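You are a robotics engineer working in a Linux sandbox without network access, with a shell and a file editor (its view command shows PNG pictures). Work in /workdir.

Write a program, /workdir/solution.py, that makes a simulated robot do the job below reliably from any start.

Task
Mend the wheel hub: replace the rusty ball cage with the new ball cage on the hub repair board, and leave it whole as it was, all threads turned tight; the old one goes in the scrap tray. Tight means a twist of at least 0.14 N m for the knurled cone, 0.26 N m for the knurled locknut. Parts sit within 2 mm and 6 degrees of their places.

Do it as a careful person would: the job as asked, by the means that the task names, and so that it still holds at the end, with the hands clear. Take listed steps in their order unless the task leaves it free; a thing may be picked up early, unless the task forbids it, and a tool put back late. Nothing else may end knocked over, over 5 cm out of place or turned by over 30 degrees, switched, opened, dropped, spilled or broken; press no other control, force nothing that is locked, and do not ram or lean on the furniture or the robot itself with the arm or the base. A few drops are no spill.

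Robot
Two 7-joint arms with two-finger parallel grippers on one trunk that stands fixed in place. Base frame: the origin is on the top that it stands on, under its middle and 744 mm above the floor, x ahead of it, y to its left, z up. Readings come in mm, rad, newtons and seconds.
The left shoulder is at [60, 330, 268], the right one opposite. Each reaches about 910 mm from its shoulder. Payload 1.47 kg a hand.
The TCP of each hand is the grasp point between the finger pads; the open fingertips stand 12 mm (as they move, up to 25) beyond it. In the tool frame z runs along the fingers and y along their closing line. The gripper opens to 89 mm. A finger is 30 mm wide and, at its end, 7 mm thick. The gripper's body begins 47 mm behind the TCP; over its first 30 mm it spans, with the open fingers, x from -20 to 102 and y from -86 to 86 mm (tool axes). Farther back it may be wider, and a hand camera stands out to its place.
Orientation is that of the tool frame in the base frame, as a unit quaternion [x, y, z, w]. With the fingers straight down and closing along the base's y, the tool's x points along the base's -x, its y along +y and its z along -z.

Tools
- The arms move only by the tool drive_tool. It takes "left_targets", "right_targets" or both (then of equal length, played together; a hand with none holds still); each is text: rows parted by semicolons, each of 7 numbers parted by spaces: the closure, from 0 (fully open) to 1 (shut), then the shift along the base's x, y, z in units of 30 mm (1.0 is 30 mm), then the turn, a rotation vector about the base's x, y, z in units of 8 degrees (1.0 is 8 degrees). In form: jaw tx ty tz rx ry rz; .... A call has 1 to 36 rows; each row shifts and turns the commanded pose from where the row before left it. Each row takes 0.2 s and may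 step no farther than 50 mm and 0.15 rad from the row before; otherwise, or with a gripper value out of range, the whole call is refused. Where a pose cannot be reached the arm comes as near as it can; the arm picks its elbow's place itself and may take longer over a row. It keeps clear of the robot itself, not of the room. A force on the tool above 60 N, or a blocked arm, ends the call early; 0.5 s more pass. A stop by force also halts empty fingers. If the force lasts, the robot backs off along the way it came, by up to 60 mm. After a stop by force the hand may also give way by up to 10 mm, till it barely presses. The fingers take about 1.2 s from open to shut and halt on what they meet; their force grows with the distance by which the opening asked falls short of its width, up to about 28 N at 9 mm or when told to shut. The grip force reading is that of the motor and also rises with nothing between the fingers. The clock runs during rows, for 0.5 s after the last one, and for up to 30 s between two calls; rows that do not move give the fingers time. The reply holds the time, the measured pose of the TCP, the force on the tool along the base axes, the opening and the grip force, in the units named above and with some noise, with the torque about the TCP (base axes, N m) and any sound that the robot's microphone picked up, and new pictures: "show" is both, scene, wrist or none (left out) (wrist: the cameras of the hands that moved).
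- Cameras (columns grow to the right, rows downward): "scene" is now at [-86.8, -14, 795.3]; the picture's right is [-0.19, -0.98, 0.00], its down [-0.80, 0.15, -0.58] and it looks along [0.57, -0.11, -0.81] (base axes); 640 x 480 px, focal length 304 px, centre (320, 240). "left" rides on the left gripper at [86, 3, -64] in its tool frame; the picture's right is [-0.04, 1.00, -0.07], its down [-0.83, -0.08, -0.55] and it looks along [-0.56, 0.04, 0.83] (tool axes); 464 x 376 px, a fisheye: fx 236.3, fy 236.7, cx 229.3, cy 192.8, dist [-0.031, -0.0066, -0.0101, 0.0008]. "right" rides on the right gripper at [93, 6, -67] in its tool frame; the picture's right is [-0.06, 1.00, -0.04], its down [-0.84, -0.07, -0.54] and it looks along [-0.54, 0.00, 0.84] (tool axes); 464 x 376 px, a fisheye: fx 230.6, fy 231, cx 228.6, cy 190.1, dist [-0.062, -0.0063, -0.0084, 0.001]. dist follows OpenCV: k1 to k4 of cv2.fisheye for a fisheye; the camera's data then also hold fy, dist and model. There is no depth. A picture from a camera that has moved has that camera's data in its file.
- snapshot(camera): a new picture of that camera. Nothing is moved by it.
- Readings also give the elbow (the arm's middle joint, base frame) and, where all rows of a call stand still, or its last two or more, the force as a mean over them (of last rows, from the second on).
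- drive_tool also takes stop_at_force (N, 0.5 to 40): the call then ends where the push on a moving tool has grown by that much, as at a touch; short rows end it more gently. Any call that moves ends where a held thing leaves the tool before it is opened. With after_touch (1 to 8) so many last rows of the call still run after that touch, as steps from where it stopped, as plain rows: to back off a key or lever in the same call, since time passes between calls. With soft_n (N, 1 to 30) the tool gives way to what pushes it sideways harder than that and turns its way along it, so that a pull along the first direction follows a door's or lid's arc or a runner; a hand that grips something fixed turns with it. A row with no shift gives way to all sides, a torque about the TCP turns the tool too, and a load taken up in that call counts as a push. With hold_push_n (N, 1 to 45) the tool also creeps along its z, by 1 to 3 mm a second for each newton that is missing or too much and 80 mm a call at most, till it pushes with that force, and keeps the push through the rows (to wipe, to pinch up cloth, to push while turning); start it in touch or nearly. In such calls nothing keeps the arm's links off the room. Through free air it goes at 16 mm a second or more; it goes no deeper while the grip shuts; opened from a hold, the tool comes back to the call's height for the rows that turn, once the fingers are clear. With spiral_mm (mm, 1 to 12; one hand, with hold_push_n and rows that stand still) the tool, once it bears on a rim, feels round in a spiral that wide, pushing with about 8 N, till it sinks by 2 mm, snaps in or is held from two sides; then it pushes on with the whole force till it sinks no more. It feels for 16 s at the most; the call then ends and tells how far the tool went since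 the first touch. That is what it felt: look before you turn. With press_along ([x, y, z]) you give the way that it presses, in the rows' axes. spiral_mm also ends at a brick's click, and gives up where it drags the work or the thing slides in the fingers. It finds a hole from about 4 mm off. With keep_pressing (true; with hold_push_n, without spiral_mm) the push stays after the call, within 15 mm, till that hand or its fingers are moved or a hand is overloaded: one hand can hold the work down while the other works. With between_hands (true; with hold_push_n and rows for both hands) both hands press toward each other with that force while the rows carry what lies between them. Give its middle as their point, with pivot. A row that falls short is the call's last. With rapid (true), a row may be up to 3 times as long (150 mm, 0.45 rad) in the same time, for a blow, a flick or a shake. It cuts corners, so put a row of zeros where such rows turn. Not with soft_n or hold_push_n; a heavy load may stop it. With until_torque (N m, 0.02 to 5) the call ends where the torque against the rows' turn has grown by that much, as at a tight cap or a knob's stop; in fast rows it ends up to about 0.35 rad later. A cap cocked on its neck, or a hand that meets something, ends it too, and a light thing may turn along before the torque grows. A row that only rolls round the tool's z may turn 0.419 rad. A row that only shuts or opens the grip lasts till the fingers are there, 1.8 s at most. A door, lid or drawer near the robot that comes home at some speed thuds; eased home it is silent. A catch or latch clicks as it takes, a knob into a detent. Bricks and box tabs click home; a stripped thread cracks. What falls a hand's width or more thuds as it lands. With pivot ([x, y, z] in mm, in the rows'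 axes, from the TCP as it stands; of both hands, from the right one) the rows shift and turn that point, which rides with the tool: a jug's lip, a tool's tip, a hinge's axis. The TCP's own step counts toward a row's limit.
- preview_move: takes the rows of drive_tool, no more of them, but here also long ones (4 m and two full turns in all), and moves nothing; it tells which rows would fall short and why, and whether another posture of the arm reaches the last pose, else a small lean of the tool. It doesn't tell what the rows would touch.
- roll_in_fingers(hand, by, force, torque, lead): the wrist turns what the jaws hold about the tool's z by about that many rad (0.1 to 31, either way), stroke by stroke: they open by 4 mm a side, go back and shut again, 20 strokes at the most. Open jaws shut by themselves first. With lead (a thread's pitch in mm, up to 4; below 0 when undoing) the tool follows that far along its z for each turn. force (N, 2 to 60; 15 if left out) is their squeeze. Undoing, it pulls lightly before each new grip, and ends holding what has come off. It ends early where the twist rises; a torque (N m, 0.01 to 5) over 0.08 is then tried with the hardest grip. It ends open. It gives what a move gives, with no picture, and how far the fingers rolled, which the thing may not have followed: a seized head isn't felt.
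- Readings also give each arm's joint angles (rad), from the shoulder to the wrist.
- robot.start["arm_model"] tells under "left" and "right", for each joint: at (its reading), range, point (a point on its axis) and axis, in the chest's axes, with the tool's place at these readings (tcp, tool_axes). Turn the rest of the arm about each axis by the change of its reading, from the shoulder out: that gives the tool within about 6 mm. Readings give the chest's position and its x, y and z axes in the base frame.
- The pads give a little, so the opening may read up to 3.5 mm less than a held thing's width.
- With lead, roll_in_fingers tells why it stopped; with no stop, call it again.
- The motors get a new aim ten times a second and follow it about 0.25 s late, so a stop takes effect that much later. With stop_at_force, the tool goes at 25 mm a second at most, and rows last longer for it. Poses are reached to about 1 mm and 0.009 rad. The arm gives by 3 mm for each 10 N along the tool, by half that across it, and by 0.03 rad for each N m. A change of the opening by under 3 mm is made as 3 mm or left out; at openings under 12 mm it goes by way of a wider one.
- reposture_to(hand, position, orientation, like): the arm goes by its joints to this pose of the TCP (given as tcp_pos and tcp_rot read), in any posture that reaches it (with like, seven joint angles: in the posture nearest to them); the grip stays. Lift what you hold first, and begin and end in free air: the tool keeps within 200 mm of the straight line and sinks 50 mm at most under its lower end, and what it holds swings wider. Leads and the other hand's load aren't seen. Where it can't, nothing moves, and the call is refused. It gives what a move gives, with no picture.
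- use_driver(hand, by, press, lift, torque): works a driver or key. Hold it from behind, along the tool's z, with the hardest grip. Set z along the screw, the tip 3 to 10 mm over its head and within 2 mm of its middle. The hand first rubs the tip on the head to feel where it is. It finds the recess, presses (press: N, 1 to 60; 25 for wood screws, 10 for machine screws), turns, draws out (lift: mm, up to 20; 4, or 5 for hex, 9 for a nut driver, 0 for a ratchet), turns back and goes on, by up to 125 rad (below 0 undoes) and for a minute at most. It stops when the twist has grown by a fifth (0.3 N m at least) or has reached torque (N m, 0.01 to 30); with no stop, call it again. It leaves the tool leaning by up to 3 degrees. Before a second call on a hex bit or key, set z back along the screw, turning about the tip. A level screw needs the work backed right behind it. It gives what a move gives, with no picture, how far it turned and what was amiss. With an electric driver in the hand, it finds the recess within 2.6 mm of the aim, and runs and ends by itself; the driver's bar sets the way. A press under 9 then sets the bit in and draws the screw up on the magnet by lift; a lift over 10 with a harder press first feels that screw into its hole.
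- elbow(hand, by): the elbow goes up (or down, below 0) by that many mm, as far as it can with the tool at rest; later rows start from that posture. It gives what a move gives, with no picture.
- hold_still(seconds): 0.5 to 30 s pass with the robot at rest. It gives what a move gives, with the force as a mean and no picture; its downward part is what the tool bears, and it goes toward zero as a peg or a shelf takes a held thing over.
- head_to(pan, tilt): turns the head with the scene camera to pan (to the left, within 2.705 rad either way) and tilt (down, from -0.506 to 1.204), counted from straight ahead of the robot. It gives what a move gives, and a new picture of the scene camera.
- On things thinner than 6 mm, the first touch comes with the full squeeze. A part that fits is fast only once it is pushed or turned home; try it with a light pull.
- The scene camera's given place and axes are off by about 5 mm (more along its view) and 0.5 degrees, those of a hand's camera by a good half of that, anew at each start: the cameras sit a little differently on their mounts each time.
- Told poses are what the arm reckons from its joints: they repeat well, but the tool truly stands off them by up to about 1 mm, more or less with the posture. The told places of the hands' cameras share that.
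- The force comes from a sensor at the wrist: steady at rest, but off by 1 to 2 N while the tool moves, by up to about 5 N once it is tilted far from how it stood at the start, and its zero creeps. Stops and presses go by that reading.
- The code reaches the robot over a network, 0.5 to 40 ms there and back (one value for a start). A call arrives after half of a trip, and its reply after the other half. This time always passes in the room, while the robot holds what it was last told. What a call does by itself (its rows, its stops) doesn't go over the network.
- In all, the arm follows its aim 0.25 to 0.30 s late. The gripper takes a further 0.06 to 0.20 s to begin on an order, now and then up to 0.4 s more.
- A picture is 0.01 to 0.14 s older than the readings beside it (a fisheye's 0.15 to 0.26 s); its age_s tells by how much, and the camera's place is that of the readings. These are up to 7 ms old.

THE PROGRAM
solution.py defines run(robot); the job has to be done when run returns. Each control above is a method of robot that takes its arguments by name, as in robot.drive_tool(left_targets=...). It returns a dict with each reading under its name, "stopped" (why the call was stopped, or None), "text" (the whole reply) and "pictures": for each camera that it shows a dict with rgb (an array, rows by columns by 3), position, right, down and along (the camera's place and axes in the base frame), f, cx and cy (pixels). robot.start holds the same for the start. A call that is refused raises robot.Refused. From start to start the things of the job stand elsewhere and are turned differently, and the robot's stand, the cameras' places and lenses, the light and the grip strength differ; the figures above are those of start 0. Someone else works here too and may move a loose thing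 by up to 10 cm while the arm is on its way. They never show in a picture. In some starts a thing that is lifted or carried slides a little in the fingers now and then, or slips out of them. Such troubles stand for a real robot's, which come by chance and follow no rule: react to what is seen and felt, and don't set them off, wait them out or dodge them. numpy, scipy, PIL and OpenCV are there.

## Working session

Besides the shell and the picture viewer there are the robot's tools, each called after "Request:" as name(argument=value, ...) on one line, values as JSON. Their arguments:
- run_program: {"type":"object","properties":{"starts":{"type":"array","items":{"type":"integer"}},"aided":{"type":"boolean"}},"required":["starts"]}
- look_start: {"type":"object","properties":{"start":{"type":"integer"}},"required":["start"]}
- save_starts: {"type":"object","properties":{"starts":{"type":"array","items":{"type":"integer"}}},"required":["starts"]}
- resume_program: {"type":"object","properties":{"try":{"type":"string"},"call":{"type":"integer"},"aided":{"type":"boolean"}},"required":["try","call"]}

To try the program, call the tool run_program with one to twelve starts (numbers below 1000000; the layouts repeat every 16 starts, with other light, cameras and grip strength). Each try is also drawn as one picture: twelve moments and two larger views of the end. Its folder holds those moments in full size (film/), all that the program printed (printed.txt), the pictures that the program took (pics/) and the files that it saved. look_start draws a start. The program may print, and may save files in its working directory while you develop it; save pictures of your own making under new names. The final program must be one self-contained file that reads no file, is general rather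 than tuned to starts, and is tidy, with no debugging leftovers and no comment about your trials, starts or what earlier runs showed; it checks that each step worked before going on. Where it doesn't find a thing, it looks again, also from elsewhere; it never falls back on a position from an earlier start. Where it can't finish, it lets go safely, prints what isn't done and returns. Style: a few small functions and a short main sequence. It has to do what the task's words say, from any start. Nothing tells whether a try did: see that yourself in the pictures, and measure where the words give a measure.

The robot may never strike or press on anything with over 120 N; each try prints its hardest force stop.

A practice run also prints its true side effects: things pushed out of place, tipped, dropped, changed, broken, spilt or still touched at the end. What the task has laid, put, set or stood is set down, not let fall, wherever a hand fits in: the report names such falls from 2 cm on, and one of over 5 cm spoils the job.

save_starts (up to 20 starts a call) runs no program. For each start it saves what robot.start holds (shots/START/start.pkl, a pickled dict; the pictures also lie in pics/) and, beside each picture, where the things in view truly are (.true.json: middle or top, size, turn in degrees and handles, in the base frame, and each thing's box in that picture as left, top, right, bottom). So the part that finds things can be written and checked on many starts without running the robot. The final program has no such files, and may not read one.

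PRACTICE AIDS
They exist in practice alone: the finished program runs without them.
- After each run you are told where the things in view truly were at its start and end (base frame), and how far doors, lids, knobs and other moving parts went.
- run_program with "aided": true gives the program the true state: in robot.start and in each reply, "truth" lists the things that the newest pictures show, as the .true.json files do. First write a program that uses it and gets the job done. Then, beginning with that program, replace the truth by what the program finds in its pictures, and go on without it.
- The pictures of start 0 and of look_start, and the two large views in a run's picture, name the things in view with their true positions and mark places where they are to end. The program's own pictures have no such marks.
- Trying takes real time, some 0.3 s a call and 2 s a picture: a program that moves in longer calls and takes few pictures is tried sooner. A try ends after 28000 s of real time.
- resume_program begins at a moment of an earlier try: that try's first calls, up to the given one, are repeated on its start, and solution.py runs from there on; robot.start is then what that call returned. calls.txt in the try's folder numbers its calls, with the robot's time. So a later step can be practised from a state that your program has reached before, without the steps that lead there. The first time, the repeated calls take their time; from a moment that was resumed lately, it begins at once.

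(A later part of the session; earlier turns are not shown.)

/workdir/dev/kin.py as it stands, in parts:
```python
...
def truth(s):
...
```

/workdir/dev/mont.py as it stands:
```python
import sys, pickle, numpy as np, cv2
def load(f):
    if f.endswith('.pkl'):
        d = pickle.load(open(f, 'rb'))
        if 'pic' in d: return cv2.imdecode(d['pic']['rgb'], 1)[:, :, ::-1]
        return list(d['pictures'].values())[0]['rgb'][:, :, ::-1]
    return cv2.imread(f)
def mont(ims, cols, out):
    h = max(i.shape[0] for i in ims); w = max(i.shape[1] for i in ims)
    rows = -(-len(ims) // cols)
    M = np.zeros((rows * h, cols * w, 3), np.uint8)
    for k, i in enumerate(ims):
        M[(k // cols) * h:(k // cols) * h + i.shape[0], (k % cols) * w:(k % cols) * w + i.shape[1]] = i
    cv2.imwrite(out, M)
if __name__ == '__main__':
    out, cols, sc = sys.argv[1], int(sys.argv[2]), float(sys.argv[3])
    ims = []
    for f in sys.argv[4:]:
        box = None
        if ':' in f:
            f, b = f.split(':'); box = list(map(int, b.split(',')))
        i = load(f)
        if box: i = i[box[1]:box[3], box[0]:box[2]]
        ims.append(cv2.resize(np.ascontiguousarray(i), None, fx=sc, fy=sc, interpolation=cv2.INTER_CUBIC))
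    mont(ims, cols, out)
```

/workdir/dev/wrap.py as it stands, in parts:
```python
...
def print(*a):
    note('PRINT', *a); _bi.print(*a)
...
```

```bash
cd /workdir && cat -n dev/core2.py | sed -n 1,360p
```

```text
     1	"""Mend the wheel hub: swap its rusty ball cage for the new one.
     2	
     3	The right hand does the work; the left one holds the stand down while threads are turned.
     4	Places come from the cameras, heights and the hub's size from touch. Units: mm, degrees, N, N m.
     5	"""
     6	from dataclasses import dataclass
     7	
     8	import cv2
     9	import numpy as np
    10	from scipy.spatial.transform import Rotation as Rot
    11	
    12	UP, LEVEL = np.array([0.0, 0.0, 1.0]), np.array([1.0, 1.0, 0.0])
    13	OFFSETS = np.dstack([*np.mgrid[-300:301, -300:301], np.zeros((601, 601))])
    14	
    15	# Points of a hand, in its tool frame.
    16	TIPS = np.array([0.0, 0.0, 24.7])
    17	SIDE_EDGE = np.array([-15.0, 0.0, 8.0])
    18	LEANING_TIPS = np.array([-2.0, 0.0, 21.5])
    19	CAMERA = np.array([93.0, 6.0, -67.0])
    20	FULL_GAP = 89.0
    21	
    22	# Where the hands wait, and postures that leave the wrists room to turn.
    23	LEFT_REST, RIGHT_REST = np.array([360.0, 170.0, 390.0]), np.array([400.0, -330.0, 315.0])
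    24	LEFT_POSTURE, RIGHT_POSTURE = [1.2, 0.1, 0, 2.1, -1.2, 0.5, 0.3], [0, -0.5, 0, 2.1, 0, 1.5, 0]
    25	STROKE = (15.0, 285.0)
    26	
    27	# The hub's proportions, scaled by the height of the axle as touched.
    28	AXLE_HEIGHT, AXLE_WIDTH, PITCH = 152.0, 9.5, 1.0
    29	FLANGE_HEIGHT, FLANGE_WIDTH, RIM_HEIGHT = 114.5, 52.3, 119.5
    30	LOWER_SEAT, UPPER_SEAT, POST_HEIGHT = 45.2, 114.4, 10.0
    31	
    32	
    33	class Trouble(Exception):
    34	    """A step did not work."""
    35	
    36	
    37	@dataclass(eq=False)
    38	class Part:
    39	    name: str
    40	    width: float
    41	    height: float
    42	    seat: float               # z of its foot in the whole hub
    43	    hold: float               # fingertips above its foot in a grip
    44	    twist: float = 0.0        # what counts as tight, for a threaded part
    45	    place: np.ndarray = None  # where it lies; None while it is on the axle
    46	
    47	
    48	# ---------------------------------------------------------------- seeing
    49	
    50	def top_view(picture, middle):
    51	    """The picture laid onto the level plane through middle, one pixel for each of OFFSETS."""
    52	    axes = np.array([picture['right'], picture['down'], picture['along']])
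    53	    x, y, z = np.moveaxis((middle + OFFSETS - picture['position']) @ axes.T, -1, 0)
    54	    if picture.get('model') == 'fisheye':
    55	        off = np.hypot(x, y) + 1e-9
    56	        angle = np.minimum(np.arctan2(off, z), 1.35)
    57	        scale = angle * np.polyval([*picture['dist'][::-1], 1], angle ** 2) / off
    58	    else:
    59	        scale = 1 / np.maximum(z, 1)
    60	    column = picture['cx'] + picture['f'] * scale * x
    61	    row = picture['cy'] + picture.get('fy', picture['f']) * scale * y
    62	    view = cv2.remap(np.float32(picture['rgb']), np.float32(column), np.float32(row), cv2.INTER_LINEAR)
    63	    return cv2.GaussianBlur(view, (0, 0), 1.0)
    64	
    65	
    66	def distances(offset):
    67	    return np.hypot(OFFSETS[..., 0] - offset[0], OFFSETS[..., 1] - offset[1])
    68	
    69	
    70	def best(score):
    71	    return np.unravel_index(score.argmax(), score.shape)
    72	
    73	
    74	def blueness(view):
    75	    return (view[..., 2] - view[..., 0]) / (view[..., 2] + view[..., 0] + 60)
    76	
    77	
    78	def board_mask(view):
    79	    """The largest blue patch with all that stands on it."""
    80	    blue = cv2.morphologyEx(np.uint8(blueness(view) > 0.08), cv2.MORPH_OPEN, np.ones((9, 9)))
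    81	    patches, _ = cv2.findContours(blue, cv2.RETR_EXTERNAL, cv2.CHAIN_APPROX_SIMPLE)
    82	    mask = np.zeros_like(blue)
    83	    if patches:
    84	        cv2.fillConvexPoly(mask, cv2.convexHull(max(patches, key=cv2.contourArea)), 1)
    85	    return mask > 0
    86	
    87	
    88	def tray_score(view):
    89	    """Near 1 in the middle of a large red patch."""
    90	    return cv2.GaussianBlur(np.float32(view[..., 0] > 1.6 * view[..., 1:].max(-1) + 5), (0, 0), 25)
    91	
    92	
    93	def disc_score(view, width):
    94	    """Near 1 in the middle of a round thing of about that width on the blue board."""
    95	    blue, angles, score = blueness(view), np.radians(np.arange(0, 360, 15)), 0
    96	    for way in np.c_[np.cos(angles), np.sin(angles)]:
    97	        inside, outside = (np.roll(blue, np.rint(-radius * way).astype(int), (0, 1)) for radius in (0.38 * width, 0.55 * width + 6))
    98	        score += np.clip(3 * (outside - inside) / np.maximum(outside, 0.1) - 0.8, 0, 1) * (outside > 0.04) / len(angles)
    99	    return cv2.GaussianBlur(score, (0, 0), width / 12)
   100	
   101	
   102	def redness(view):
   103	    """Hue of the cage in the middle, with the flange taken as grey: near 0.8 for rust, 0.3 for brass."""
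   104	    apart = distances((0, 0))
   105	    red, green, blue = (view[apart < 16] / np.median(view[(apart > 17) & (apart < 22)], axis=0)).T
   106	    weight = np.maximum(red - blue, 0) ** 2
   107	    return weight @ (red - green) / (weight @ (red - blue))
   108	
   109	
   110	# ---------------------------------------------------------------- moving
   111	
   112	def facing(yaw, lean=0.0):
   113	    """Fingers down with the camera toward yaw + 180; a lean above 0 lowers the camera."""
   114	    return Rot.from_euler('ZY', [yaw, -lean], degrees=True) * Rot.from_quat([0, 1, 0, 0])
   115	
   116	
   117	def yaw_of(rot):
   118	    x, y, _ = rot.apply([0, 1, 0])
   119	    return np.degrees(np.arctan2(-x, y)) % 360
   120	
   121	
   122	class Arm:
   123	    """Takes a point of one hand to places in the base frame."""
   124	
   125	    def __init__(self, robot, side, readings):
   126	        self.robot, self.side, self.readings = robot, side, readings
   127	        self.point, self.opening = TIPS, FULL_GAP
   128	        self.aim, self.aim_rot = self.read('tcp_pos'), self.rot
   129	
   130	    def read(self, name):
   131	        return np.array(self.readings[f'{self.side}_{name}'], float)
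   132	
   133	    rot = property(lambda self: Rot.from_quat(self.read('tcp_rot')))
   134	    at = property(lambda self: self.read('tcp_pos') + self.rot.apply(self.point))
   135	    gap = property(lambda self: float(self.read('finger_gap')))
   136	    force = property(lambda self: self.read('contact_force'))
   137	
   138	    def play(self, rows, shift=0 * UP, turn=0 * UP, **options):
   139	        """Shift and turn the commanded pose in equal rows; tells whether something stopped it."""
   140	        row = ' '.join(f'{v:.5f}' for v in (1 - self.opening / FULL_GAP, *shift / 30 / rows, *np.degrees(turn) / 8 / rows))
   141	        for remaining in range(rows, 0, -36):
   142	            targets = {f'{self.side}_targets': '; '.join([row] * min(remaining, 36))}
   143	            self.readings.update(self.robot.drive_tool(**targets, **options))
   144	            if self.readings['stopped']:
   145	                self.aim, self.aim_rot = self.read('tcp_pos'), self.rot
   146	                return True
   147	        self.aim, self.aim_rot = self.aim + shift, Rot.from_rotvec(turn) * self.aim_rot
   148	        miss = self.read('tcp_pos') - self.aim
   149	        if 'hold_push_n' in options:
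   150	            self.aim += miss - self.force * [0.2, 0.2, 0.3]
   151	        elif shift.any() and np.linalg.norm(self.force) < 3:
   152	            self.aim += (0.3 if np.linalg.norm(miss) < 1.8 else 0.9) * miss
   153	            self.aim_rot = Rot.from_rotvec(0.3 * (self.rot * self.aim_rot.inv()).as_rotvec()) * self.aim_rot
   154	        return False
   155	
   156	    def go(self, to, rot, step, **options):
   157	        shift, turn = to - rot.apply(self.point) - self.aim, (rot * self.aim_rot.inv()).as_rotvec()
   158	        return self.play(int(max(np.linalg.norm(shift) / step, np.linalg.norm(turn) / 0.145)) + 1, shift, turn, **options)
   159	
   160	    def move(self, to, rot=None, step=28.0):
   161	        """Through free air, never the short way round past the wrist's stop."""
   162	        rot = self.aim_rot if rot is None else rot
   163	        yaws = yaw_of(self.aim_rot), yaw_of(rot)
   164	        if np.ptp(yaws) > 150:
   165	            self.go((self.at + to) / 2, facing(np.mean(yaws)), step)
   166	        if self.go(to, rot, step) or np.linalg.norm(self.at - to) > 8:
   167	            self.aim, self.aim_rot = self.read('tcp_pos'), self.rot
   168	            raise Trouble(f'the {self.side} hand does not get to {np.round(to)}')
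   169	
   170	    def feel(self, to, force=3.0, step=1.5):
   171	        """Toward a place till the hand touches something; tells whether it did."""
   172	        return self.go(to, self.aim_rot, step, stop_at_force=force)
   173	
   174	    def roll(self, yaw, pitch=0.0, step=23.0, **options):
   175	        by = yaw - yaw_of(self.aim_rot)
   176	        return self.play(int(abs(by) / step) + 1, pitch * by / 360 * UP, np.radians(by) * UP, **options)
   177	
   178	    def jaws(self, gap):
   179	        self.opening = min(gap, FULL_GAP)
   180	        self.play(2)
   181	
   182	    def reposture(self, to, rot, like):
   183	        self.readings.update(self.robot.reposture_to(
   184	            hand=self.side, position=list(to - rot.apply(self.point)), orientation=list(rot.as_quat()), like=like))
   185	        self.aim, self.aim_rot = self.read('tcp_pos'), self.rot
   186	
   187	
   188	# ---------------------------------------------------------------- the job
   189	
   190	class Job:
   191	    def __init__(self, robot):
   192	        readings = dict(robot.start)
   193	        self.robot, self.left, self.arm = robot, Arm(robot, 'left', readings), Arm(robot, 'right', readings)
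   194	        self.floor, self.top, self.scale = 0.0, AXLE_HEIGHT + 45, 1.0  # safe guesses till they are touched
   195	        self.camera_error = np.zeros(3)
   196	        self.parts, self.posts, self.stand_held = [], [], False
   197	
   198	    # Finding things.
   199	
   200	    def view(self, place, height):
   201	        self.arm.play(1)
   202	        return top_view(self.robot.snapshot(camera='right')['pictures']['right'], place + (self.floor + height) * UP)
   203	
   204	    def look_down(self, place, height, yaw=270):
   205	        rot = facing(yaw, -20)
   206	        self.arm.move(place + (self.top + 142) * UP - rot.apply(CAMERA - self.arm.point), rot)
   207	        return self.view(place - facing(yaw).apply(self.camera_error), height)
   208	
   209	    def look(self, place, height, width, taken=(), yaw=270):
   210	        """Where a disc of that width (the tray, with none) is seen from above a place, or None."""
   211	        view = self.look_down(place, height, yaw)
   212	        score = (disc_score(view, width) if width else tray_score(view)) * board_mask(view)
   213	        for other, radius in taken:
   214	            score[distances(other - place) < radius] = 0
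   215	        likeliest = best(score + (score > 0.6) * (distances((0, 0)) < 12))
   216	        note('LOOK', round(width), round(score[likeliest], 2), place + OFFSETS[likeliest])
   217	        return place + OFFSETS[likeliest] if score[likeliest] > 0.6 else None
   218	
   219	    def find(self, near, height, width, taken=()):
   220	        """Look from several places till a thing is seen right under the camera; None if it never is."""
   221	        for aside in ((0, 0, 0), (110, 0, 0), (-70, 0, 0), (0, -90, 0), (0, 70, 0)):
   222	            seen = near + aside
   223	            for _ in range(3):
   224	                place, seen = seen, self.look(seen, height, width, taken)
   225	                if seen is None:
   226	                    break
   227	                if np.linalg.norm(seen - place) < 10:
   228	                    return seen
   229	        return None
   230	
   231	    def find_board(self):
   232	        for pan in (-0.25, -0.6, 0.1):
   233	            picture = self.robot.head_to(pan=pan, tilt=1.0)['pictures']['scene']
   234	            middle = np.array(picture['position']) - np.array(picture['along']) * picture['position'][2] / picture['along'][2]
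   235	            board = board_mask(top_view(picture, middle))
   236	            note('BOARD', board.sum(), middle + OFFSETS[board].mean(0))
   237	            if board.sum() > 60000:
   238	                return middle + OFFSETS[board].mean(0)
   239	        raise Trouble('the board is not found')
   240	
   241	    def find_hub(self, near, height=FLANGE_HEIGHT, width=FLANGE_WIDTH):
   242	        """Two opposite views give the axle's place and the camera's error."""
   243	        one = self.find(near, height, width, [(part.place, 20) for part in self.parts if part.place is not None])
   244	        other = None if one is None else self.look(one, height, width, yaw=90)
   245	        if other is None or np.linalg.norm(other - one) > 20:
   246	            raise Trouble('the hub is not found')
   247	        self.axle = (one + other) / 2
   248	        self.camera_error += facing(270).inv().apply(self.axle - one)
   249	
   250	    def find_part(self, part):
   251	        """Sets where it lies on the board; one that is not there counts as being on the axle."""
   252	        taken = [(self.axle, 40)] + [(post, 12) for post in self.posts]
   253	        taken += [(other.place, 20) for other in self.parts if other is not part and other.place is not None]
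   254	        part.place = self.find(self.axle + (150, 0, 0) if part.place is None else part.place, part.height, part.width, taken)
   255	
   256	    def free_spot(self, tall=False):
   257	        """Bare board with room for the fingers, out of the way of both hands."""
   258	        self.arm.move(self.axle + self.arm.at[2] * UP, facing(180))
   259	        blue = cv2.morphologyEx(np.uint8(blueness(self.view(self.axle, 0)) > 0.08), cv2.MORPH_CLOSE, np.ones((5, 5)))
   260	        room = cv2.distanceTransform(blue, cv2.DIST_L2, 5)
   261	        x, y = OFFSETS[..., 0], OFFSETS[..., 1]
   262	        allowed, liked = ((x > -75) & (y > 0), (-30, 105)) if tall else ((x > 60) | (x > -20) & (y < 0), (85, -70))
   263	        score = np.minimum(room, 38) - 0.05 * distances(liked)
   264	        spot = best(np.where(allowed & (distances((0, 0)) > 108), score, -np.inf))
   265	        note('SPOT', OFFSETS[spot], room[spot])
   266	        if room[spot] < 22:
   267	            raise Trouble('there is no free room on the board')
   268	        return self.axle + OFFSETS[spot]
   269	
   270	    # Touching and gripping.
   271	
   272	    def rise(self, extra=0.0):
   273	        self.arm.move(self.arm.at * LEVEL + (self.top + 18 + extra) * UP)
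   274	
   275	    def hover(self, place, height, rot=None):
   276	        self.arm.move(place + self.arm.at[2] * UP, rot)
   277	        self.arm.move(place + (self.floor + height) * UP, rot)
   278	
   279	    def touch(self, place, highest, lowest):
   280	        """The z of what the shut fingers meet at a place."""
   281	        self.arm.opening = 0
   282	        self.hover(place, highest, facing(180))
   283	        if not self.arm.feel(place + (self.floor + lowest) * UP, step=2):
   284	            raise Trouble(f'nothing is felt at {np.round(place)}')
   285	        return self.arm.at[2]
   286	
   287	    def pinch(self, place, level, width, yaws):
   288	        """Shut on a thing from each yaw in turn; gives its middle as felt."""
   289	        arm = self.arm
   290	        for yaw in yaws:
   291	            arm.jaws(width + 13)
   292	            arm.roll(yaw)
   293	            arm.go(place + level * UP, facing(yaw), 5, stop_at_force=4)
   294	            before = arm.force
   295	            arm.jaws(0)
   296	            across = arm.rot.apply([0, 1, 0]) * LEVEL
   297	            place = place + across * ((arm.at - place + 0.1 * (arm.force - before)) @ across)
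   298	        return place
   299	
   300	    def centre(self):
   301	        """Feel where the axle is now."""
   302	        self.arm.opening = self.nut.width + 13
   303	        self.hover(self.axle, self.top - self.floor + 12, facing(180))
   304	        axle = self.pinch(self.axle, self.top - 12 * self.scale, self.nut.width, (270, 180))
   305	        note('AXLE', axle, axle - self.axle, self.arm.read('joint angles'), self.left.force)
   306	        if self.arm.gap < AXLE_WIDTH / 2:
   307	            raise Trouble('the axle is not felt')
   308	        self.axle = axle
   309	        self.arm.jaws(self.nut.width + 8)
   310	
   311	    def stack_top(self, part):
   312	        """The z of the top of what is on the axle, felt close beside it."""
   313	        arm, expected = self.arm, part.seat + part.height
   314	        arm.move(self.axle + (self.top + 8) * UP, facing(yaw_of(arm.aim_rot)))
   315	        arm.jaws(AXLE_WIDTH * self.scale + 3.5)
   316	        if not arm.feel(self.axle + (expected + 8) * UP, step=4):
   317	            arm.feel(self.axle + (expected - 6) * UP)
   318	        top = arm.at[2]
   319	        note('STACK', part.name, round(top - expected, 2))
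   320	        arm.move(arm.at + 2 * UP)
   321	        return top
   322	
   323	    def holds(self, part):
   324	        return self.arm.opening == 0 and abs(self.arm.gap - part.width) < 2.5
   325	
   326	    def check_held(self, part):
   327	        if not self.holds(part):
   328	            raise Trouble(f'the {part.name} is not in the fingers')
   329	
   330	    def seated(self, part):
   331	        return -1.5 < self.stack_top(part) - part.seat - part.height < 2.7
   332	
   333	    def grip_level(self, part):
   334	        foot = self.stack_top(part) - part.height
   335	        if foot < part.seat - 4:
   336	            raise Trouble(f'the {part.name} is not on the axle')
   337	        return foot + part.hold
   338	
   339	    def grip(self, part, level, yaw):
   340	        """Take a part on the axle from above."""
   341	        self.arm.jaws(part.width + 8)
   342	        self.arm.roll(yaw)
   343	        self.arm.go(self.axle + level * UP, facing(yaw), 5, stop_at_force=6)
   344	        self.arm.jaws(0)
   345	        self.check_held(part)
   346	
   347	    # The left hand.
   348	
   349	    def hold_stand(self):
   350	        left = self.left
   351	        if self.stand_held and left.force[2] > 12:
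   352	            return
   353	        self.rise()
   354	        self.arm.move(self.axle + (110, -20, self.top + 18), facing(180))
   355	        self.free_stand()
   356	        spot = self.axle + np.array([-40, 14, 22]) * self.scale + self.floor * UP
   357	        rot = facing(np.degrees(np.arctan2(spot[1], spot[0])), 40) * Rot.from_euler('z', -90, degrees=True)
   358	        left.opening, self.stand_held = 0, True
   359	        left.move(spot + (-40, 110, 310))
   360	        left.reposture(spot + (-45, 30, 190), rot, LEFT_POSTURE)
```

```bash
cd /workdir && cat -n dev/core2.py | sed -n 360,720p; cat dev/wrap.py; cat dev/lg.sh; ls dev; ls
```

```text
   360	        left.reposture(spot + (-45, 30, 190), rot, LEFT_POSTURE)
   361	        left.move(spot + (-40, 26, 60), rot)
   362	        left.move(spot + 14 * UP, rot, step=10)
   363	        if not left.feel(spot - 8 * UP):
   364	            raise Trouble('the stand is not felt')
   365	        before, press = left.force, dict(hold_push_n=20, press_along=[0, 0, -1], keep_pressing=True)
   366	        left.play(8, **press)
   367	        for _ in range(2):  # give way sideways, so that the stand is pressed but not shoved
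   368	            left.play(3, 0.25 * (left.force - before) * LEVEL, **press)
   369	
   370	    def free_stand(self):
   371	        if self.stand_held:
   372	            self.stand_held = False
   373	            self.left.go(self.left.at + (-10, 6, 25), self.left.aim_rot, 6)
   374	            for to in (self.axle + (-85, 44, 200), self.axle + (-80, 124, 340), LEFT_REST):
   375	                self.left.move(to)
   376	
   377	    # Threads.
   378	
   379	    def unscrew(self, part):
   380	        """Stroke by stroke, till a light pull lifts it."""
   381	        arm = self.arm
   382	        level = first = self.grip_level(part)
   383	        for stroke in range(18):
   384	            self.grip(part, level, STROKE[0])
   385	            stiff = arm.roll(STROKE[1], PITCH * self.scale, until_torque=0.1)
   386	            if stiff:
   387	                arm.roll(STROKE[1], PITCH * self.scale, step=10)
   388	            if not arm.feel(self.axle + (level + 6) * UP, force=5, step=2.5):
   389	                return
   390	            level += PITCH * self.scale * np.ptp(STROKE) / 360
   391	            if stiff:
   392	                arm.jaws(part.width + 8)
   393	                level = self.grip_level(part)
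   394	            if stroke > 3 and level < first + 0.5:
   395	                break
   396	        raise Trouble(f'the {part.name} does not come undone')
   397	
   398	    def run_down(self, part):
   399	        level = self.grip_level(part)
   400	        for _ in range(16):
   401	            self.grip(part, level, STROKE[1])
   402	            if self.arm.roll(STROKE[0], 1.5 * PITCH, step=14, until_torque=0.08):
   403	                break
   404	            level = max(level - PITCH * self.scale * np.ptp(STROKE) / 360, part.seat + part.hold)
   405	        self.arm.jaws(part.width + 8)
   406	
   407	    def tighten(self, part):
   408	        """Turn slowly to well over the twist asked for; slipping pads get there over several strokes."""
   409	        for margin in (1.4, 1.4, 1.4, 1.4, 1.4, 1.2, 1.0):
   410	            self.grip(part, part.seat + part.hold, STROKE[1])
   411	            if self.arm.roll(STROKE[0], step=4, until_torque=margin * part.twist):
   412	                note('TIGHT', part.name, margin, self.arm.read('torque'))
   413	                break
   414	        else:
   415	            print(f'Not confirmed: the pads slip on the {part.name} before {part.twist} N m is felt.')
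   416	        self.arm.jaws(part.width + 8)
   417	
   418	    # Carrying.
   419	
   420	    def lift(self, part):
   421	        clear = max(part.hold, 0)
   422	        if self.arm.feel(self.arm.at * LEVEL + (self.top + clear + 10) * UP, force=8, step=5):
   423	            raise Trouble(f'the {part.name} sticks')
   424	        self.rise(clear + 4)
   425	        self.check_held(part)
   426	
   427	    def park(self, part):
   428	        arm = self.arm
   429	        spot = self.free_spot(tall=part is self.shell)
   430	        self.hover(spot, max(part.hold, 0) + 12)
   431	        self.check_held(part)
   432	        if not arm.feel(spot + (self.floor + part.hold - 10) * UP):
   433	            raise Trouble(f'the {part.name} does not meet the board')
   434	        part.place = arm.at * LEVEL
   435	        arm.jaws(part.width + 14)
   436	        self.rise()
   437	
   438	    def fetch(self, part, foot):
   439	        """Take a part where it lies, from two sides in turn so that it sits in the middle of the hand."""
   440	        x, y, _ = part.place - self.axle
   441	        outward = 180 + np.clip(np.degrees(np.arctan2(y, x)), -45, 45)
   442	        self.arm.opening = part.width + 13
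   443	        self.hover(part.place, foot - self.floor + part.height + 10, facing(outward + 45))
   444	        part.place = self.pinch(part.place, foot + max(part.hold, 0.4), part.width, (outward + 45, outward - 45))
   445	        self.check_held(part)
   446	
   447	    def slide_on(self, part, slack):
   448	        """Lower the held part over the axle till it is no more than slack above its seat."""
   449	        arm, place, hold = self.arm, self.axle, max(part.hold, 0.4)
   450	        self.hover(place, self.top - self.floor + hold + 8)
   451	        for _ in range(4):
   452	            self.check_held(part)
   453	            for foot, step in ((self.top - 6, 2), (part.seat + slack + 3, 5), (part.seat - 3, 1.5)):
   454	                if arm.at[2] > foot + hold and arm.feel(place + (foot + hold) * UP, step=step):
   455	                    break
   456	            note('SLIDE', part.name, 'to top', round(arm.at[2] - hold - self.top, 1), 'to seat', round(arm.at[2] - hold - part.seat, 1))
   457	            if arm.at[2] - hold < part.seat + slack:
   458	                part.place = None
   459	                return
   460	            arm.play(4, hold_push_n=6, spiral_mm=4, press_along=[0, 0, -1])
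   461	            place = arm.at * LEVEL
   462	        raise Trouble(f'the {part.name} does not go onto the axle')
   463	
   464	    # The steps.
   465	
   466	    def survey(self):
   467	        """Find the hub and measure the board's height and the hub's size."""
   468	        self.left.move(self.left.at * LEVEL + LEFT_REST[2] * UP)
   469	        self.left.move(LEFT_REST)
   470	        self.arm.reposture(RIGHT_REST, facing(180), RIGHT_POSTURE)
   471	        self.find_hub(self.find_board())
   472	        top = self.touch(self.axle, AXLE_HEIGHT + 38, AXLE_HEIGHT - 30)
   473	        self.rise()
   474	        floor = self.touch(self.free_spot(), 35, -15)
   475	        self.rise()
   476	        scale = (top - floor) / AXLE_HEIGHT
   477	        note('FLOOR', floor, scale, self.camera_error)
   478	        if not 0.85 < scale < 1.15:
   479	            raise Trouble('the top of the axle is not found')
   480	        self.floor, self.top, self.scale = floor, top, scale
   481	        self.parts = self.nut, self.spacer, self.cone, self.shell, self.old, self.new = [
   482	            Part(name, width * scale, height * scale, floor + seat * scale, hold * scale, twist)
   483	            for name, width, height, seat, hold, twist in (
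   484	                ('locknut', 24.1, 8.0, 138.6, -2.0, 0.26),
   485	                ('spacer', 18.0, 8.0, 130.6, 0.4, 0),
   486	                ('cone', 25.0, 14.2, 116.4, 5.8, 0.14),
   487	                ('hub shell', FLANGE_WIDTH, 74.3, 47.2, 55.5, 0),
   488	                ('rusty cage', 26.0, 7.1, UPPER_SEAT, 0.4, 0),
   489	                ('new cage', 26.0, 7.1, UPPER_SEAT, 0.4, 0))]
   490	        self.find_part(self.new)
   491	        if self.new.place is None:
   492	            raise Trouble('the new cage is not found')
   493	
   494	    def take_off(self, part):
   495	        if part.place is not None:
   496	            return
   497	        if part.twist:
   498	            self.hold_stand()
   499	        self.centre()
   500	        if part.twist:
   501	            self.unscrew(part)
   502	        else:
   503	            self.grip(part, self.grip_level(part), 180)
   504	        self.lift(part)
   505	        self.arm.roll(180)
   506	        self.park(part)
   507	
   508	    def find_rust(self):
   509	        """Tells whether the rusty cage is the lower one, under the shell."""
   510	        self.free_stand()
   511	        hue = redness(self.look_down(self.axle, RIM_HEIGHT * self.scale))
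   512	        note('RUST', hue)
   513	        self.lower = hue < 0.55
   514	        if self.lower:
   515	            self.old.seat = self.new.seat = self.floor + LOWER_SEAT * self.scale
   516	        return self.lower
   517	
   518	    def grip_upper_cage(self):
   519	        """It stands so little above the shell's rim that only the fingers' sharp side edges catch it."""
   520	        arm, rim = self.arm, self.floor + RIM_HEIGHT * self.scale
   521	        arm.opening = self.old.width + 6
   522	        self.rise(20)
   523	        arm.roll(270)
   524	        arm.point = SIDE_EDGE
   525	        arm.move(self.axle + (self.top + 30) * UP, facing(270, -90))
   526	        arm.move(self.axle + (rim + 7) * UP, facing(270, -90), step=12)
   527	        arm.feel(self.axle + (rim - 4) * UP)
   528	
   529	    def grip_lower_cage(self):
   530	        """The hand leans, for the axle is longer than the fingers."""
   531	        arm = self.arm
   532	        arm.opening = self.old.width + 12
   533	        self.rise(7)
   534	        arm.point = LEANING_TIPS
   535	        self.hover(self.axle, self.old.seat - self.floor + 35, facing(110, 26))
   536	        arm.feel(self.axle + self.old.seat * UP, step=4)
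   537	
   538	    def scrap(self, part):
   539	        arm = self.arm
   540	        if part.place is None:
   541	            self.centre()
   542	            self.grip_lower_cage() if self.lower else self.grip_upper_cage()
   543	            arm.jaws(0)
   544	        else:
   545	            self.fetch(part, self.floor)
   546	        self.lift(part)
   547	        self.rise(20)
   548	        tray = self.find(self.axle + (170, 0, 0), 15, 0)
   549	        if tray is None:
   550	            raise Trouble('the scrap tray is not found')
   551	        self.hover(tray, 42, facing(270, -40) if arm.point is SIDE_EDGE else facing(180, 5))
   552	        self.check_held(part)
   553	        arm.feel(tray + (self.floor - 5) * UP, step=3)
   554	        note('TRAY', arm.at[2] - self.floor)
   555	        if arm.at[2] > self.floor + 24:
   556	            raise Trouble('the bottom of the tray is not felt')
   557	        arm.jaws(part.width + 10)
   558	        part.place = tray
   559	        self.rest()
   560	
   561	    def fetch_new_cage(self, part):
   562	        """From its post or from the board; leaning, if it is to go to the lower seat."""
   563	        arm, lean = self.arm, facing(110 if self.old.place[1] > part.place[1] else 250, 26)
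   564	        top = self.touch(part.place, 32, 2)
   565	        note('PEG', top - self.floor)
   566	        foot = self.floor + POST_HEIGHT * (top > self.floor + part.height + POST_HEIGHT / 2)
   567	        arm.move(arm.at + 10 * UP)
   568	        self.fetch(part, foot)
   569	        if self.lower:
   570	            arm.jaws(part.width + 12)
   571	            arm.move(arm.at + 30 * UP)
   572	            arm.point = LEANING_TIPS
   573	            arm.move(part.place + (foot + 30) * UP, lean)
   574	            arm.go(part.place + foot * UP, lean, 3, stop_at_force=3)
   575	            arm.jaws(0)
   576	            arm.point = arm.rot.inv().apply(part.place + (foot + part.hold) * UP - arm.read('tcp_pos')) * [1, 0, 1]
   577	        arm.feel(arm.at + 14 * UP, force=8, step=3)
   578	        self.check_held(part)
   579	        if foot > self.floor:
   580	            self.posts.append(part.place)
   581	
   582	    def bring(self, part):
   583	        """From where it lies onto the axle."""
   584	        arm = self.arm
   585	        self.fetch_new_cage(part) if part is self.new else self.fetch(part, self.floor)
   586	        self.rise(max(part.hold, 0) + 6)
   587	        upright = arm.point is TIPS
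   588	        arm.move(self.axle + arm.at[2] * UP, facing(180) if upright else facing(110, 26))
   589	        self.slide_on(part, 11 * self.scale if part.twist else 8 if part is self.new and upright else 2)
   590	        if part.twist:
   591	            arm.play(1, -UP)
   592	            arm.roll(STROKE[0], PITCH, step=14, until_torque=0.08)
   593	        arm.jaws(part.width + 10)
   594	        self.rise(6)
   595	        arm.point = TIPS
   596	
   597	    def put_on(self, part):
   598	        if part.twist:
   599	            self.hold_stand()
   600	        self.centre()
   601	        self.rise()
   602	        self.find_part(part)
   603	        self.centre() if part.place is None else self.bring(part)
   604	        if part.twist:
   605	            self.run_down(part)
   606	        out_of_reach = part is self.new and self.lower  # the height of the shell on it tells
   607	        if not out_of_reach and not self.seated(part):
   608	            self.take_off(part)
   609	            raise Trouble(f'the {part.name} did not get to its seat')
   610	        if part.twist:
   611	            self.tighten(part)
   612	        self.rise()
   613	
   614	    def rest(self):
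   615	        self.arm.move(self.arm.at * LEVEL + 260 * UP)
   616	        self.arm.point = TIPS
   617	        self.arm.move(RIGHT_REST, facing(180))
   618	        self.arm.reposture(RIGHT_REST, facing(180), RIGHT_POSTURE)
   619	
   620	    # When a step fails.
   621	
   622	    def let_go(self, part):
   623	        """Set down a loose part; leave one that is fast where it is."""
   624	        if part and self.holds(part):
   625	            try:
   626	                self.lift(part)
   627	                self.arm.point = TIPS
   628	                self.rise(max(part.hold, 0) + 20)
   629	                self.park(part)
   630	            except Trouble as trouble:
   631	                print(f'While letting go: {trouble}.')
   632	        self.arm.jaws(self.arm.gap + 8)
   633	        try:
   634	            self.rest()
   635	        finally:
   636	            self.free_stand()
   637	
   638	    def attempt(self, step, *parts):
   639	        """Do a step; after a failure let go, see where things are now and try again."""
   640	        for again in (False, True, True):
   641	            try:
   642	                if again and parts:
   643	                    bare = () if self.shell.place is None else (LOWER_SEAT, self.old.width)
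   644	                    self.find_hub(self.axle, *bare)
   645	                    self.find_part(*parts)
   646	                return step(*parts)
   647	            except (Trouble, self.robot.Refused) as trouble:
   648	                print(f'Trouble: {trouble}.')
   649	                self.let_go(parts[0] if parts else None)
   650	        raise Trouble(' '.join([step.__name__.replace('_', ' '), *(f'the {part.name}' for part in parts)]))
   651	
   652	
   653	def run(robot):
   654	    job = Job(robot)
   655	    try:
   656	        job.attempt(job.survey)
   657	        stack = [job.nut, job.spacer, job.cone]
   658	        for part in stack:
   659	            job.attempt(job.take_off, part)
   660	        if job.attempt(job.find_rust):
   661	            stack.append(job.shell)
   662	            job.attempt(job.take_off, job.shell)
   663	        job.attempt(job.scrap, job.old)
   664	        for part in [job.new, *reversed(stack)]:
   665	            job.attempt(job.put_on, part)
   666	        job.let_go(None)
   667	        print('The hub is mended.')
   668	    except (Trouble, robot.Refused) as trouble:
   669	        print(f'Not done: {trouble}, and the steps after that.')


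# ---- practice logging ----
import warnings as _w; _w.simplefilter('ignore')
import pickle as _pk, traceback as _tb, builtins as _bi
np.set_printoptions(suppress=True, precision=2, linewidth=250)
_inner = run
_log = open('log.txt', 'w')
_state = {'n': 0, 'seen': set(), 'last': {}, 'k': 0}
def note(*a):
    _bi.print('#', *a, file=_log, flush=True)
def print(*a):
    note('PRINT', *a); _bi.print(*a)
class _Spy:
    def __init__(s, r): s._r = r; s.start = r.start; s.Refused = r.Refused
    def __getattr__(s, name):
        f = getattr(s._r, name)
        def g(**kw):
            fr = [x.name for x in _tb.extract_stack()[:-1] if x.filename.endswith('solution.py') or x.filename == _tb.extract_stack()[-1].filename]
            who = '>'.join(x for x in fr if x not in ('run', 'play', 'go', 'attempt', 'stay', '<listcomp>', '<module>'))[-44:]
            try: r = f(**kw)
            except s._r.Refused as e:
                note('REFUSED', who, name, str(e)[:200]); raise
            _state['n'] += 1; n = _state['n']
            opts = {k: (round(v, 2) if isinstance(v, float) else v) for k, v in kw.items() if not k.endswith('targets') and k not in ('hand', 'position', 'orientation', 'like', 'camera')}
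            if 'time' in r and not who.endswith('view'):
                _state['last'] = {k: v for k, v in r.items() if k not in ('pictures', 'truth', 'text')}
                h = 'left' if 'left_targets' in kw or kw.get('hand') == 'left' else 'right'
                e = (Rot.from_quat(r[h + '_tcp_rot']) * Rot.from_quat([0, 1, 0, 0])).as_euler('ZYX', degrees=True)
                ex = [l for l in r['text'].split('\n') if not l.startswith(('left', 'right', 'chest', 'head', 'time', 'stops so', 'hardest press'))]
                ex = ' | '.join(ex).replace('the force on the tool changed by as much as was asked; the commanded pose now lies on the row\'s line, as far along as the tool got', 'TOUCH').replace('stopped: stopped in ', '').replace(' (right hand)', '').replace('stopped in ', '')
                fm = lambda v: ','.join('%g' % x for x in v)
                _bi.print(n, '%.0fs' % r['time'], who, *([name] if name != 'drive_tool' else []), *(['LEFT'] if h == 'left' else []), fm(r[h + '_tcp_pos']), 'R' + fm(np.round(e, 1)), 'F' + fm(r[h + '_contact_force']), 'T%g' % r[h + '_torque'][2], 'g%g/%g' % (r[h + '_finger_gap'], r[h + '_grip_force']), ' '.join('%s=%s' % kv for kv in opts.items()).replace('stop_at_force', 'saf'), ex, file=_log, flush=True)
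            for cam, p in (r.get('pictures') or {}).items():
                q = dict(p); q['rgb'] = cv2.imencode('.png', p['rgb'])[1]
                _pk.dump({'pic': q, 'state': _state['last'], 'truth': r.get('truth'), 'who': who}, open('p%03d_%s.pkl' % (n, cam), 'wb'))
                _bi.print(n, 'PIC', cam, who, file=_log, flush=True)
            for t in r.get('truth') or []:
                if any(w in t['name'] for w in ('cage', 'shell', 'knurled', 'axle', 'tray')) and 'centre' in t:
                    key = (t['name'], tuple(t['centre']), t.get('yaw'), t.get('tilt'))
                    if key not in _state['seen']:
                        _state['seen'].add(key); _bi.print('    TRUE', t['name'], *['%g' % v for v in t['centre']], 'yaw', t.get('yaw'), 'tilt', t.get('tilt'), file=_log, flush=True)
            if r.get('truth'): _state['truth'] = r['truth']
            return r
        return g
def run(robot):
    try: _inner(_Spy(robot))
    except Exception:
        print(_tb.format_exc()[-900:])
#!/bin/bash
# lg.sh run from to [true-filter]
awk -v a=$2 -v b=$3 '/^[0-9]/{n=$1} n>=a && n<=b' /workdir/runs/$1/log.txt | grep -v "PIC" | awk -v f="${4:-XXX}" '!/TRUE/ || $0~f' | sed -E 's/ [a-z_>]*>([a-z_]+>[a-z_]+) / \1 /; s/  +/ /g; s/ R([-0-9]+)[^ ]*/ R\1/' | cut -c1-${5:-170}
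arm.py
base.py
cam.py
core1.py
core2.py
exp.py
geo.py
holes.py
holes2.py
kin.py
kin2.py
lg.sh
mont.py
show.py
vt.py
wrap.py
dev
pics
runs
shots
solution.py
start0
```

```bash
cd /workdir && ls runs | tail -20; for r in runs/016*; do echo $r; grep -E "PRINT|REFUSED" $r/log.txt | cut -c1-260 | head -8; done; cat dev/kin.py dev/kin2.py
```

```text
013_start13
013_start14
013_start15
013_start17
013_start34
013_start5
013_start6
013_start8
014_start1
014_start34
014_start6
015_start2
015_start34
015_start50
016_start16
016_start17
016_start20
016_start22
016_start24
016_start31
runs/016_start16
# PRINT The hub is mended.
runs/016_start17
# PRINT Trouble: the left hand does not get to [ 243. -199.   89.].
# REFUSED let_go>rest>reposture reposture_to it found no way there; nothing moved
# PRINT Not done: the left hand does not get to [ 236. -194.  200.], and the steps after that.
runs/016_start20
# PRINT Trouble: the rusty cage is not in the fingers.
# PRINT Trouble: the rusty cage is not in the fingers.
# PRINT Trouble: the rusty cage is not in the fingers.
# PRINT Not done: scrap the rusty cage, and the steps after that.
runs/016_start22
# PRINT The hub is mended.
runs/016_start24
# REFUSED take_off>hold_stand>reposture reposture_to it found no way there; nothing moved
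# PRINT Trouble: it found no way there; nothing moved.
# REFUSED take_off>hold_stand>reposture reposture_to it found no way there; nothing moved
# PRINT Trouble: it found no way there; nothing moved.
# REFUSED take_off>hold_stand>reposture reposture_to it found no way there; nothing moved
# PRINT Trouble: it found no way there; nothing moved.
# PRINT Not done: take off the locknut, and the steps after that.
runs/016_start31
# PRINT The hub is mended.
import sys; sys.path.insert(0,'/workdir/dev')
from arm import *
import pickle, json
from scipy.optimize import least_squares
np.set_printoptions(suppress=True,precision=2,linewidth=200)
def start(s): return pickle.load(open(f'/workdir/shots/{s}/start.pkl','rb'))
def truth(s):
    out={}
    for c in ('scene','left','right'):
        d=json.load(open(f'/workdir/shots/{s}/pics/000_{c}.true.json')); d=d if isinstance(d,list) else d.get('things',d)
        for t in d:
            n=t['name']
            if n=='ball cage' and t['centre'][2]<40: n='new'
            out[n]=t
    return out
if __name__=='__main__':
    S=start(0); print(S['arm_model']['left'])
    for s in range(16):
        S=start(s); T=truth(s); h=np.array(T['axle stand']['centre']); l=T['wheel hub leaflet']
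        print(s,np.array(S['left_tcp_pos']).round(),np.array(S['left_joint angles']),np.array(S['right_tcp_pos']).round(),'hub',h[:2],T['axle stand']['yaw'],'leaf',np.array(l['centre'])[:2]-h[:2],l['size'],l['yaw'],'tray',np.array(T['scrap tray']['centre'])[:2]-h[:2],'new',np.array(T['new']['centre'])[:2]-h[:2])
from kin import *
M=start(0)['arm_model']
def fk(side,q):
    m=M[side]; R=Rot.identity(); t=np.zeros(3); pts=[]
    for p,a,q0,qq in zip(m['point'],m['axis'],m['at'],q):
        p=np.array(p); pts.append(R.apply(p)+t)
        r=Rot.from_rotvec(np.array(a)*(qq-q0))
        t=t+R.apply(p-r.apply(p)); R=R*r
    pts.append(R.apply(m['tcp'])+t)
    return np.array(pts)+[0,0,268], R*Rot.from_matrix(np.array(m['tool_axes']).T)
def ik(side,pos,rot,q0,w=0.02):
    lim=np.array(M[side]['range'])
    def f(q):
        P,R=fk(side,q); return np.r_[(P[-1]-pos)/100,(R*rot.inv()).as_rotvec(),w*(q-q0)*[.2,.2,1,.2,.2,.2,.05]]
    r=least_squares(f,q0,bounds=lim.T); return r.x,np.linalg.norm(r.fun[:6])
def seg(P): return np.concatenate([np.linspace(a,b,12) for a,b in zip(P[:-1],P[1:])])
def leaf(l):
    L,W,H=l['size']; u,v=np.meshgrid(np.linspace(-.5,.5,40),np.linspace(-1,1,61))
    return Rot.from_euler('z',l['yaw'],degrees=True).apply(np.c_[u.ravel()*L,v.ravel()*W/2,(1-abs(v.ravel()))*H])+[*l['centre'][:2],0]
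if __name__=='__main__':
  for d in (135,150,165):
    for lean in (40,):
        for roll in (90,-90):
            out=[];Q=[]
            for s in (1,3,8,9,13,14):
                T=truth(s); h=np.array([*T['axle stand']['centre'][:2],30])
                R=facing(d+180,lean)*Rot.from_euler('z',roll,degrees=True)
                p=h+[-42,12,0]-R.apply([0,0,24])
                q,e=ik('left',p,R,np.array([1.2,0,0,1.9,0,1.3,-1.8 if roll<0 else -1.]))
                P,_=fk('left',q); S=seg(P)
                out.append([e,np.linalg.norm(S[:,None]-leaf(T['wheel hub leaflet'])[None],axis=2).min(),np.linalg.norm(S[:,None]-np.linspace([10,0,80],[-100,0,795],30)[None],axis=2).min(),np.linalg.norm(S-[60,-330,268],axis=1).min()]);Q.append(q)
            out=np.array(out); print(d,lean,roll,'cam',R.apply([86,0,-88]).round(),'err',out[:,0].max().round(2),'leaf/pole/shoulder',out[:,1:].min(0).round(),Q[1])
```

```bash
cd /workdir && grep -n "LEFT" runs/016_start17/log.txt | cut -c1-330 | head -14; grep -E "AXLE" runs/016_start*/log.txt | awk -F: '!s[$1]++' | cut -c1-150; grep -m1 -h "TRUE axle stand" runs/016_start24/log.txt; cd dev; python -c "
from kin import *
for s in range(16):
    T=truth(s); h=T['axle stand']; print(s,h['centre'],h['size'],h['yaw'])
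"
```

```text
1:1 1s survey>move LEFT 389.8,-38.1,414.5 R0,0,-0.1 F0,-0.1,-0.3 T0 g88.9/0.1  
9:2 4s survey>move LEFT 359.6,170.2,414 R0.1,0,-0.1 F0,-0.1,0.4 T0 g88.9/0  
45:34 54s take_off>hold_stand>move LEFT 243.4,-114.8,364 R0.2,0.1,0.2 F0.1,0.1,0.2 T0 g0/21.4  
46:35 57s take_off>hold_stand>reposture reposture_to LEFT 226,-185.1,237.8 R51.6,-0.1,-39.8 F-0.1,0,-0.3 T0.01 g0/21.7  
47:36 58s take_off>hold_stand>move LEFT 227,-186.2,215.4 R51.6,-0.1,-39.8 F0.2,-0.2,-0.1 T0 g0/21.9  
53:40 64s let_go>free_stand LEFT 216.5,-179.2,239.4 R51.4,-0.1,-40 F0.3,-0.1,-0.7 T-0.02 g0/21.3  
54:41 65s let_go>free_stand>move LEFT 220.3,-180.9,229.6 R51.5,-0.1,-40 F0.2,-0.1,-0.9 T0 g0/22  
runs/016_start16/log.txt:# AXLE [ 346.19 -233.97    0.  ] [-0.1  -0.02  0.  ] [ 0.15 -0.55  0.16  2.67  0.1   1.02  0.24] [-1.4  3.5 20.1]
runs/016_start20/log.txt:# AXLE [ 350.28 -197.66    0.  ] [ 0.21 -0.59  0.  ] [ 0.19 -0.47  0.23  2.63  0.12  0.97  0.33] [-2.2  2.3 19.6]
runs/016_start22/log.txt:# AXLE [ 323.84 -206.13    0.  ] [ 0.21 -0.87  0.  ] [ 0.22 -0.56  0.21  2.73  0.14  0.97  0.33] [-1.3  3.6 20.6]
runs/016_start31/log.txt:# AXLE [ 322.51 -221.06    0.  ] [ 0.34 -0.86  0.  ] [ 0.2  -0.62  0.18  2.73  0.12  1.02  0.29] [-1.4  2.4 19.8]
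    TRUE axle stand 323 -254 90 yaw 1.0 tilt 0
0 [346.0, -234.0, 90.0] [129.0, 91.0, 163.0] -12.0
1 [320.0, -238.0, 80.0] [113.0, 79.0, 142.0] -13.0
2 [350.0, -249.0, 83.0] [112.0, 79.0, 142.0] 15.0
3 [331.0, -211.0, 87.0] [120.0, 84.0, 152.0] 15.0
4 [350.0, -197.0, 87.0] [122.0, 85.0, 153.0] -7.0
5 [335.0, -230.0, 84.0] [119.0, 83.0, 149.0] 4.0
6 [324.0, -206.0, 79.0] [116.0, 81.0, 147.0] 16.0
7 [351.0, -202.0, 86.0] [127.0, 89.0, 160.0] -7.0
8 [323.0, -254.0, 90.0] [128.0, 90.0, 162.0] 1.0
9 [342.0, -173.0, 86.0] [122.0, 85.0, 153.0] 9.0
10 [332.0, -214.0, 73.0] [113.0, 79.0, 142.0] -4.0
11 [362.0, -230.0, 88.0] [120.0, 84.0, 151.0] -6.0
12 [290.0, -219.0, 78.0] [113.0, 79.0, 142.0] -4.0
13 [360.0, -217.0, 84.0] [117.0, 82.0, 147.0] -16.0
14 [319.0, -221.0, 79.0] [114.0, 80.0, 143.0] -17.0
15 [322.0, -221.0, 85.0] [129.0, 90.0, 162.0] 9.0
```

```bash
cd /workdir && ls runs/016_start17 | grep -v pkl | head; ls runs/016_start17/film | head -20
```

```text
calls.txt
film
film.png
log.txt
pics
printed.txt
solution.py
00_0s.png
01_7s.png
02_8s.png
03_13s.png
04_20s.png
05_30s.png
06_36s.png
07_42s.png
08_47s.png
09_54s.png
10_60s.png
11_65s.png
```

```bash
cd /workdir && python dev/mont.py /tmp/m.png 2 1 runs/016_start17/film/10_60s.png runs/016_start31/film/01*.png; ls runs/016_start31/film; sed -n 40,52p runs/016_start17/calls.txt | cut -c1-250
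```

```text
00_0s.png
01_33s.png
02_70s.png
03_110s.png
04_157s.png
05_219s.png
06_304s.png
07_418s.png
08_579s.png
09_679s.png
10_793s.png
11_895s.png
40 64.3 s drive_tool
41 65.0 s drive_tool
```

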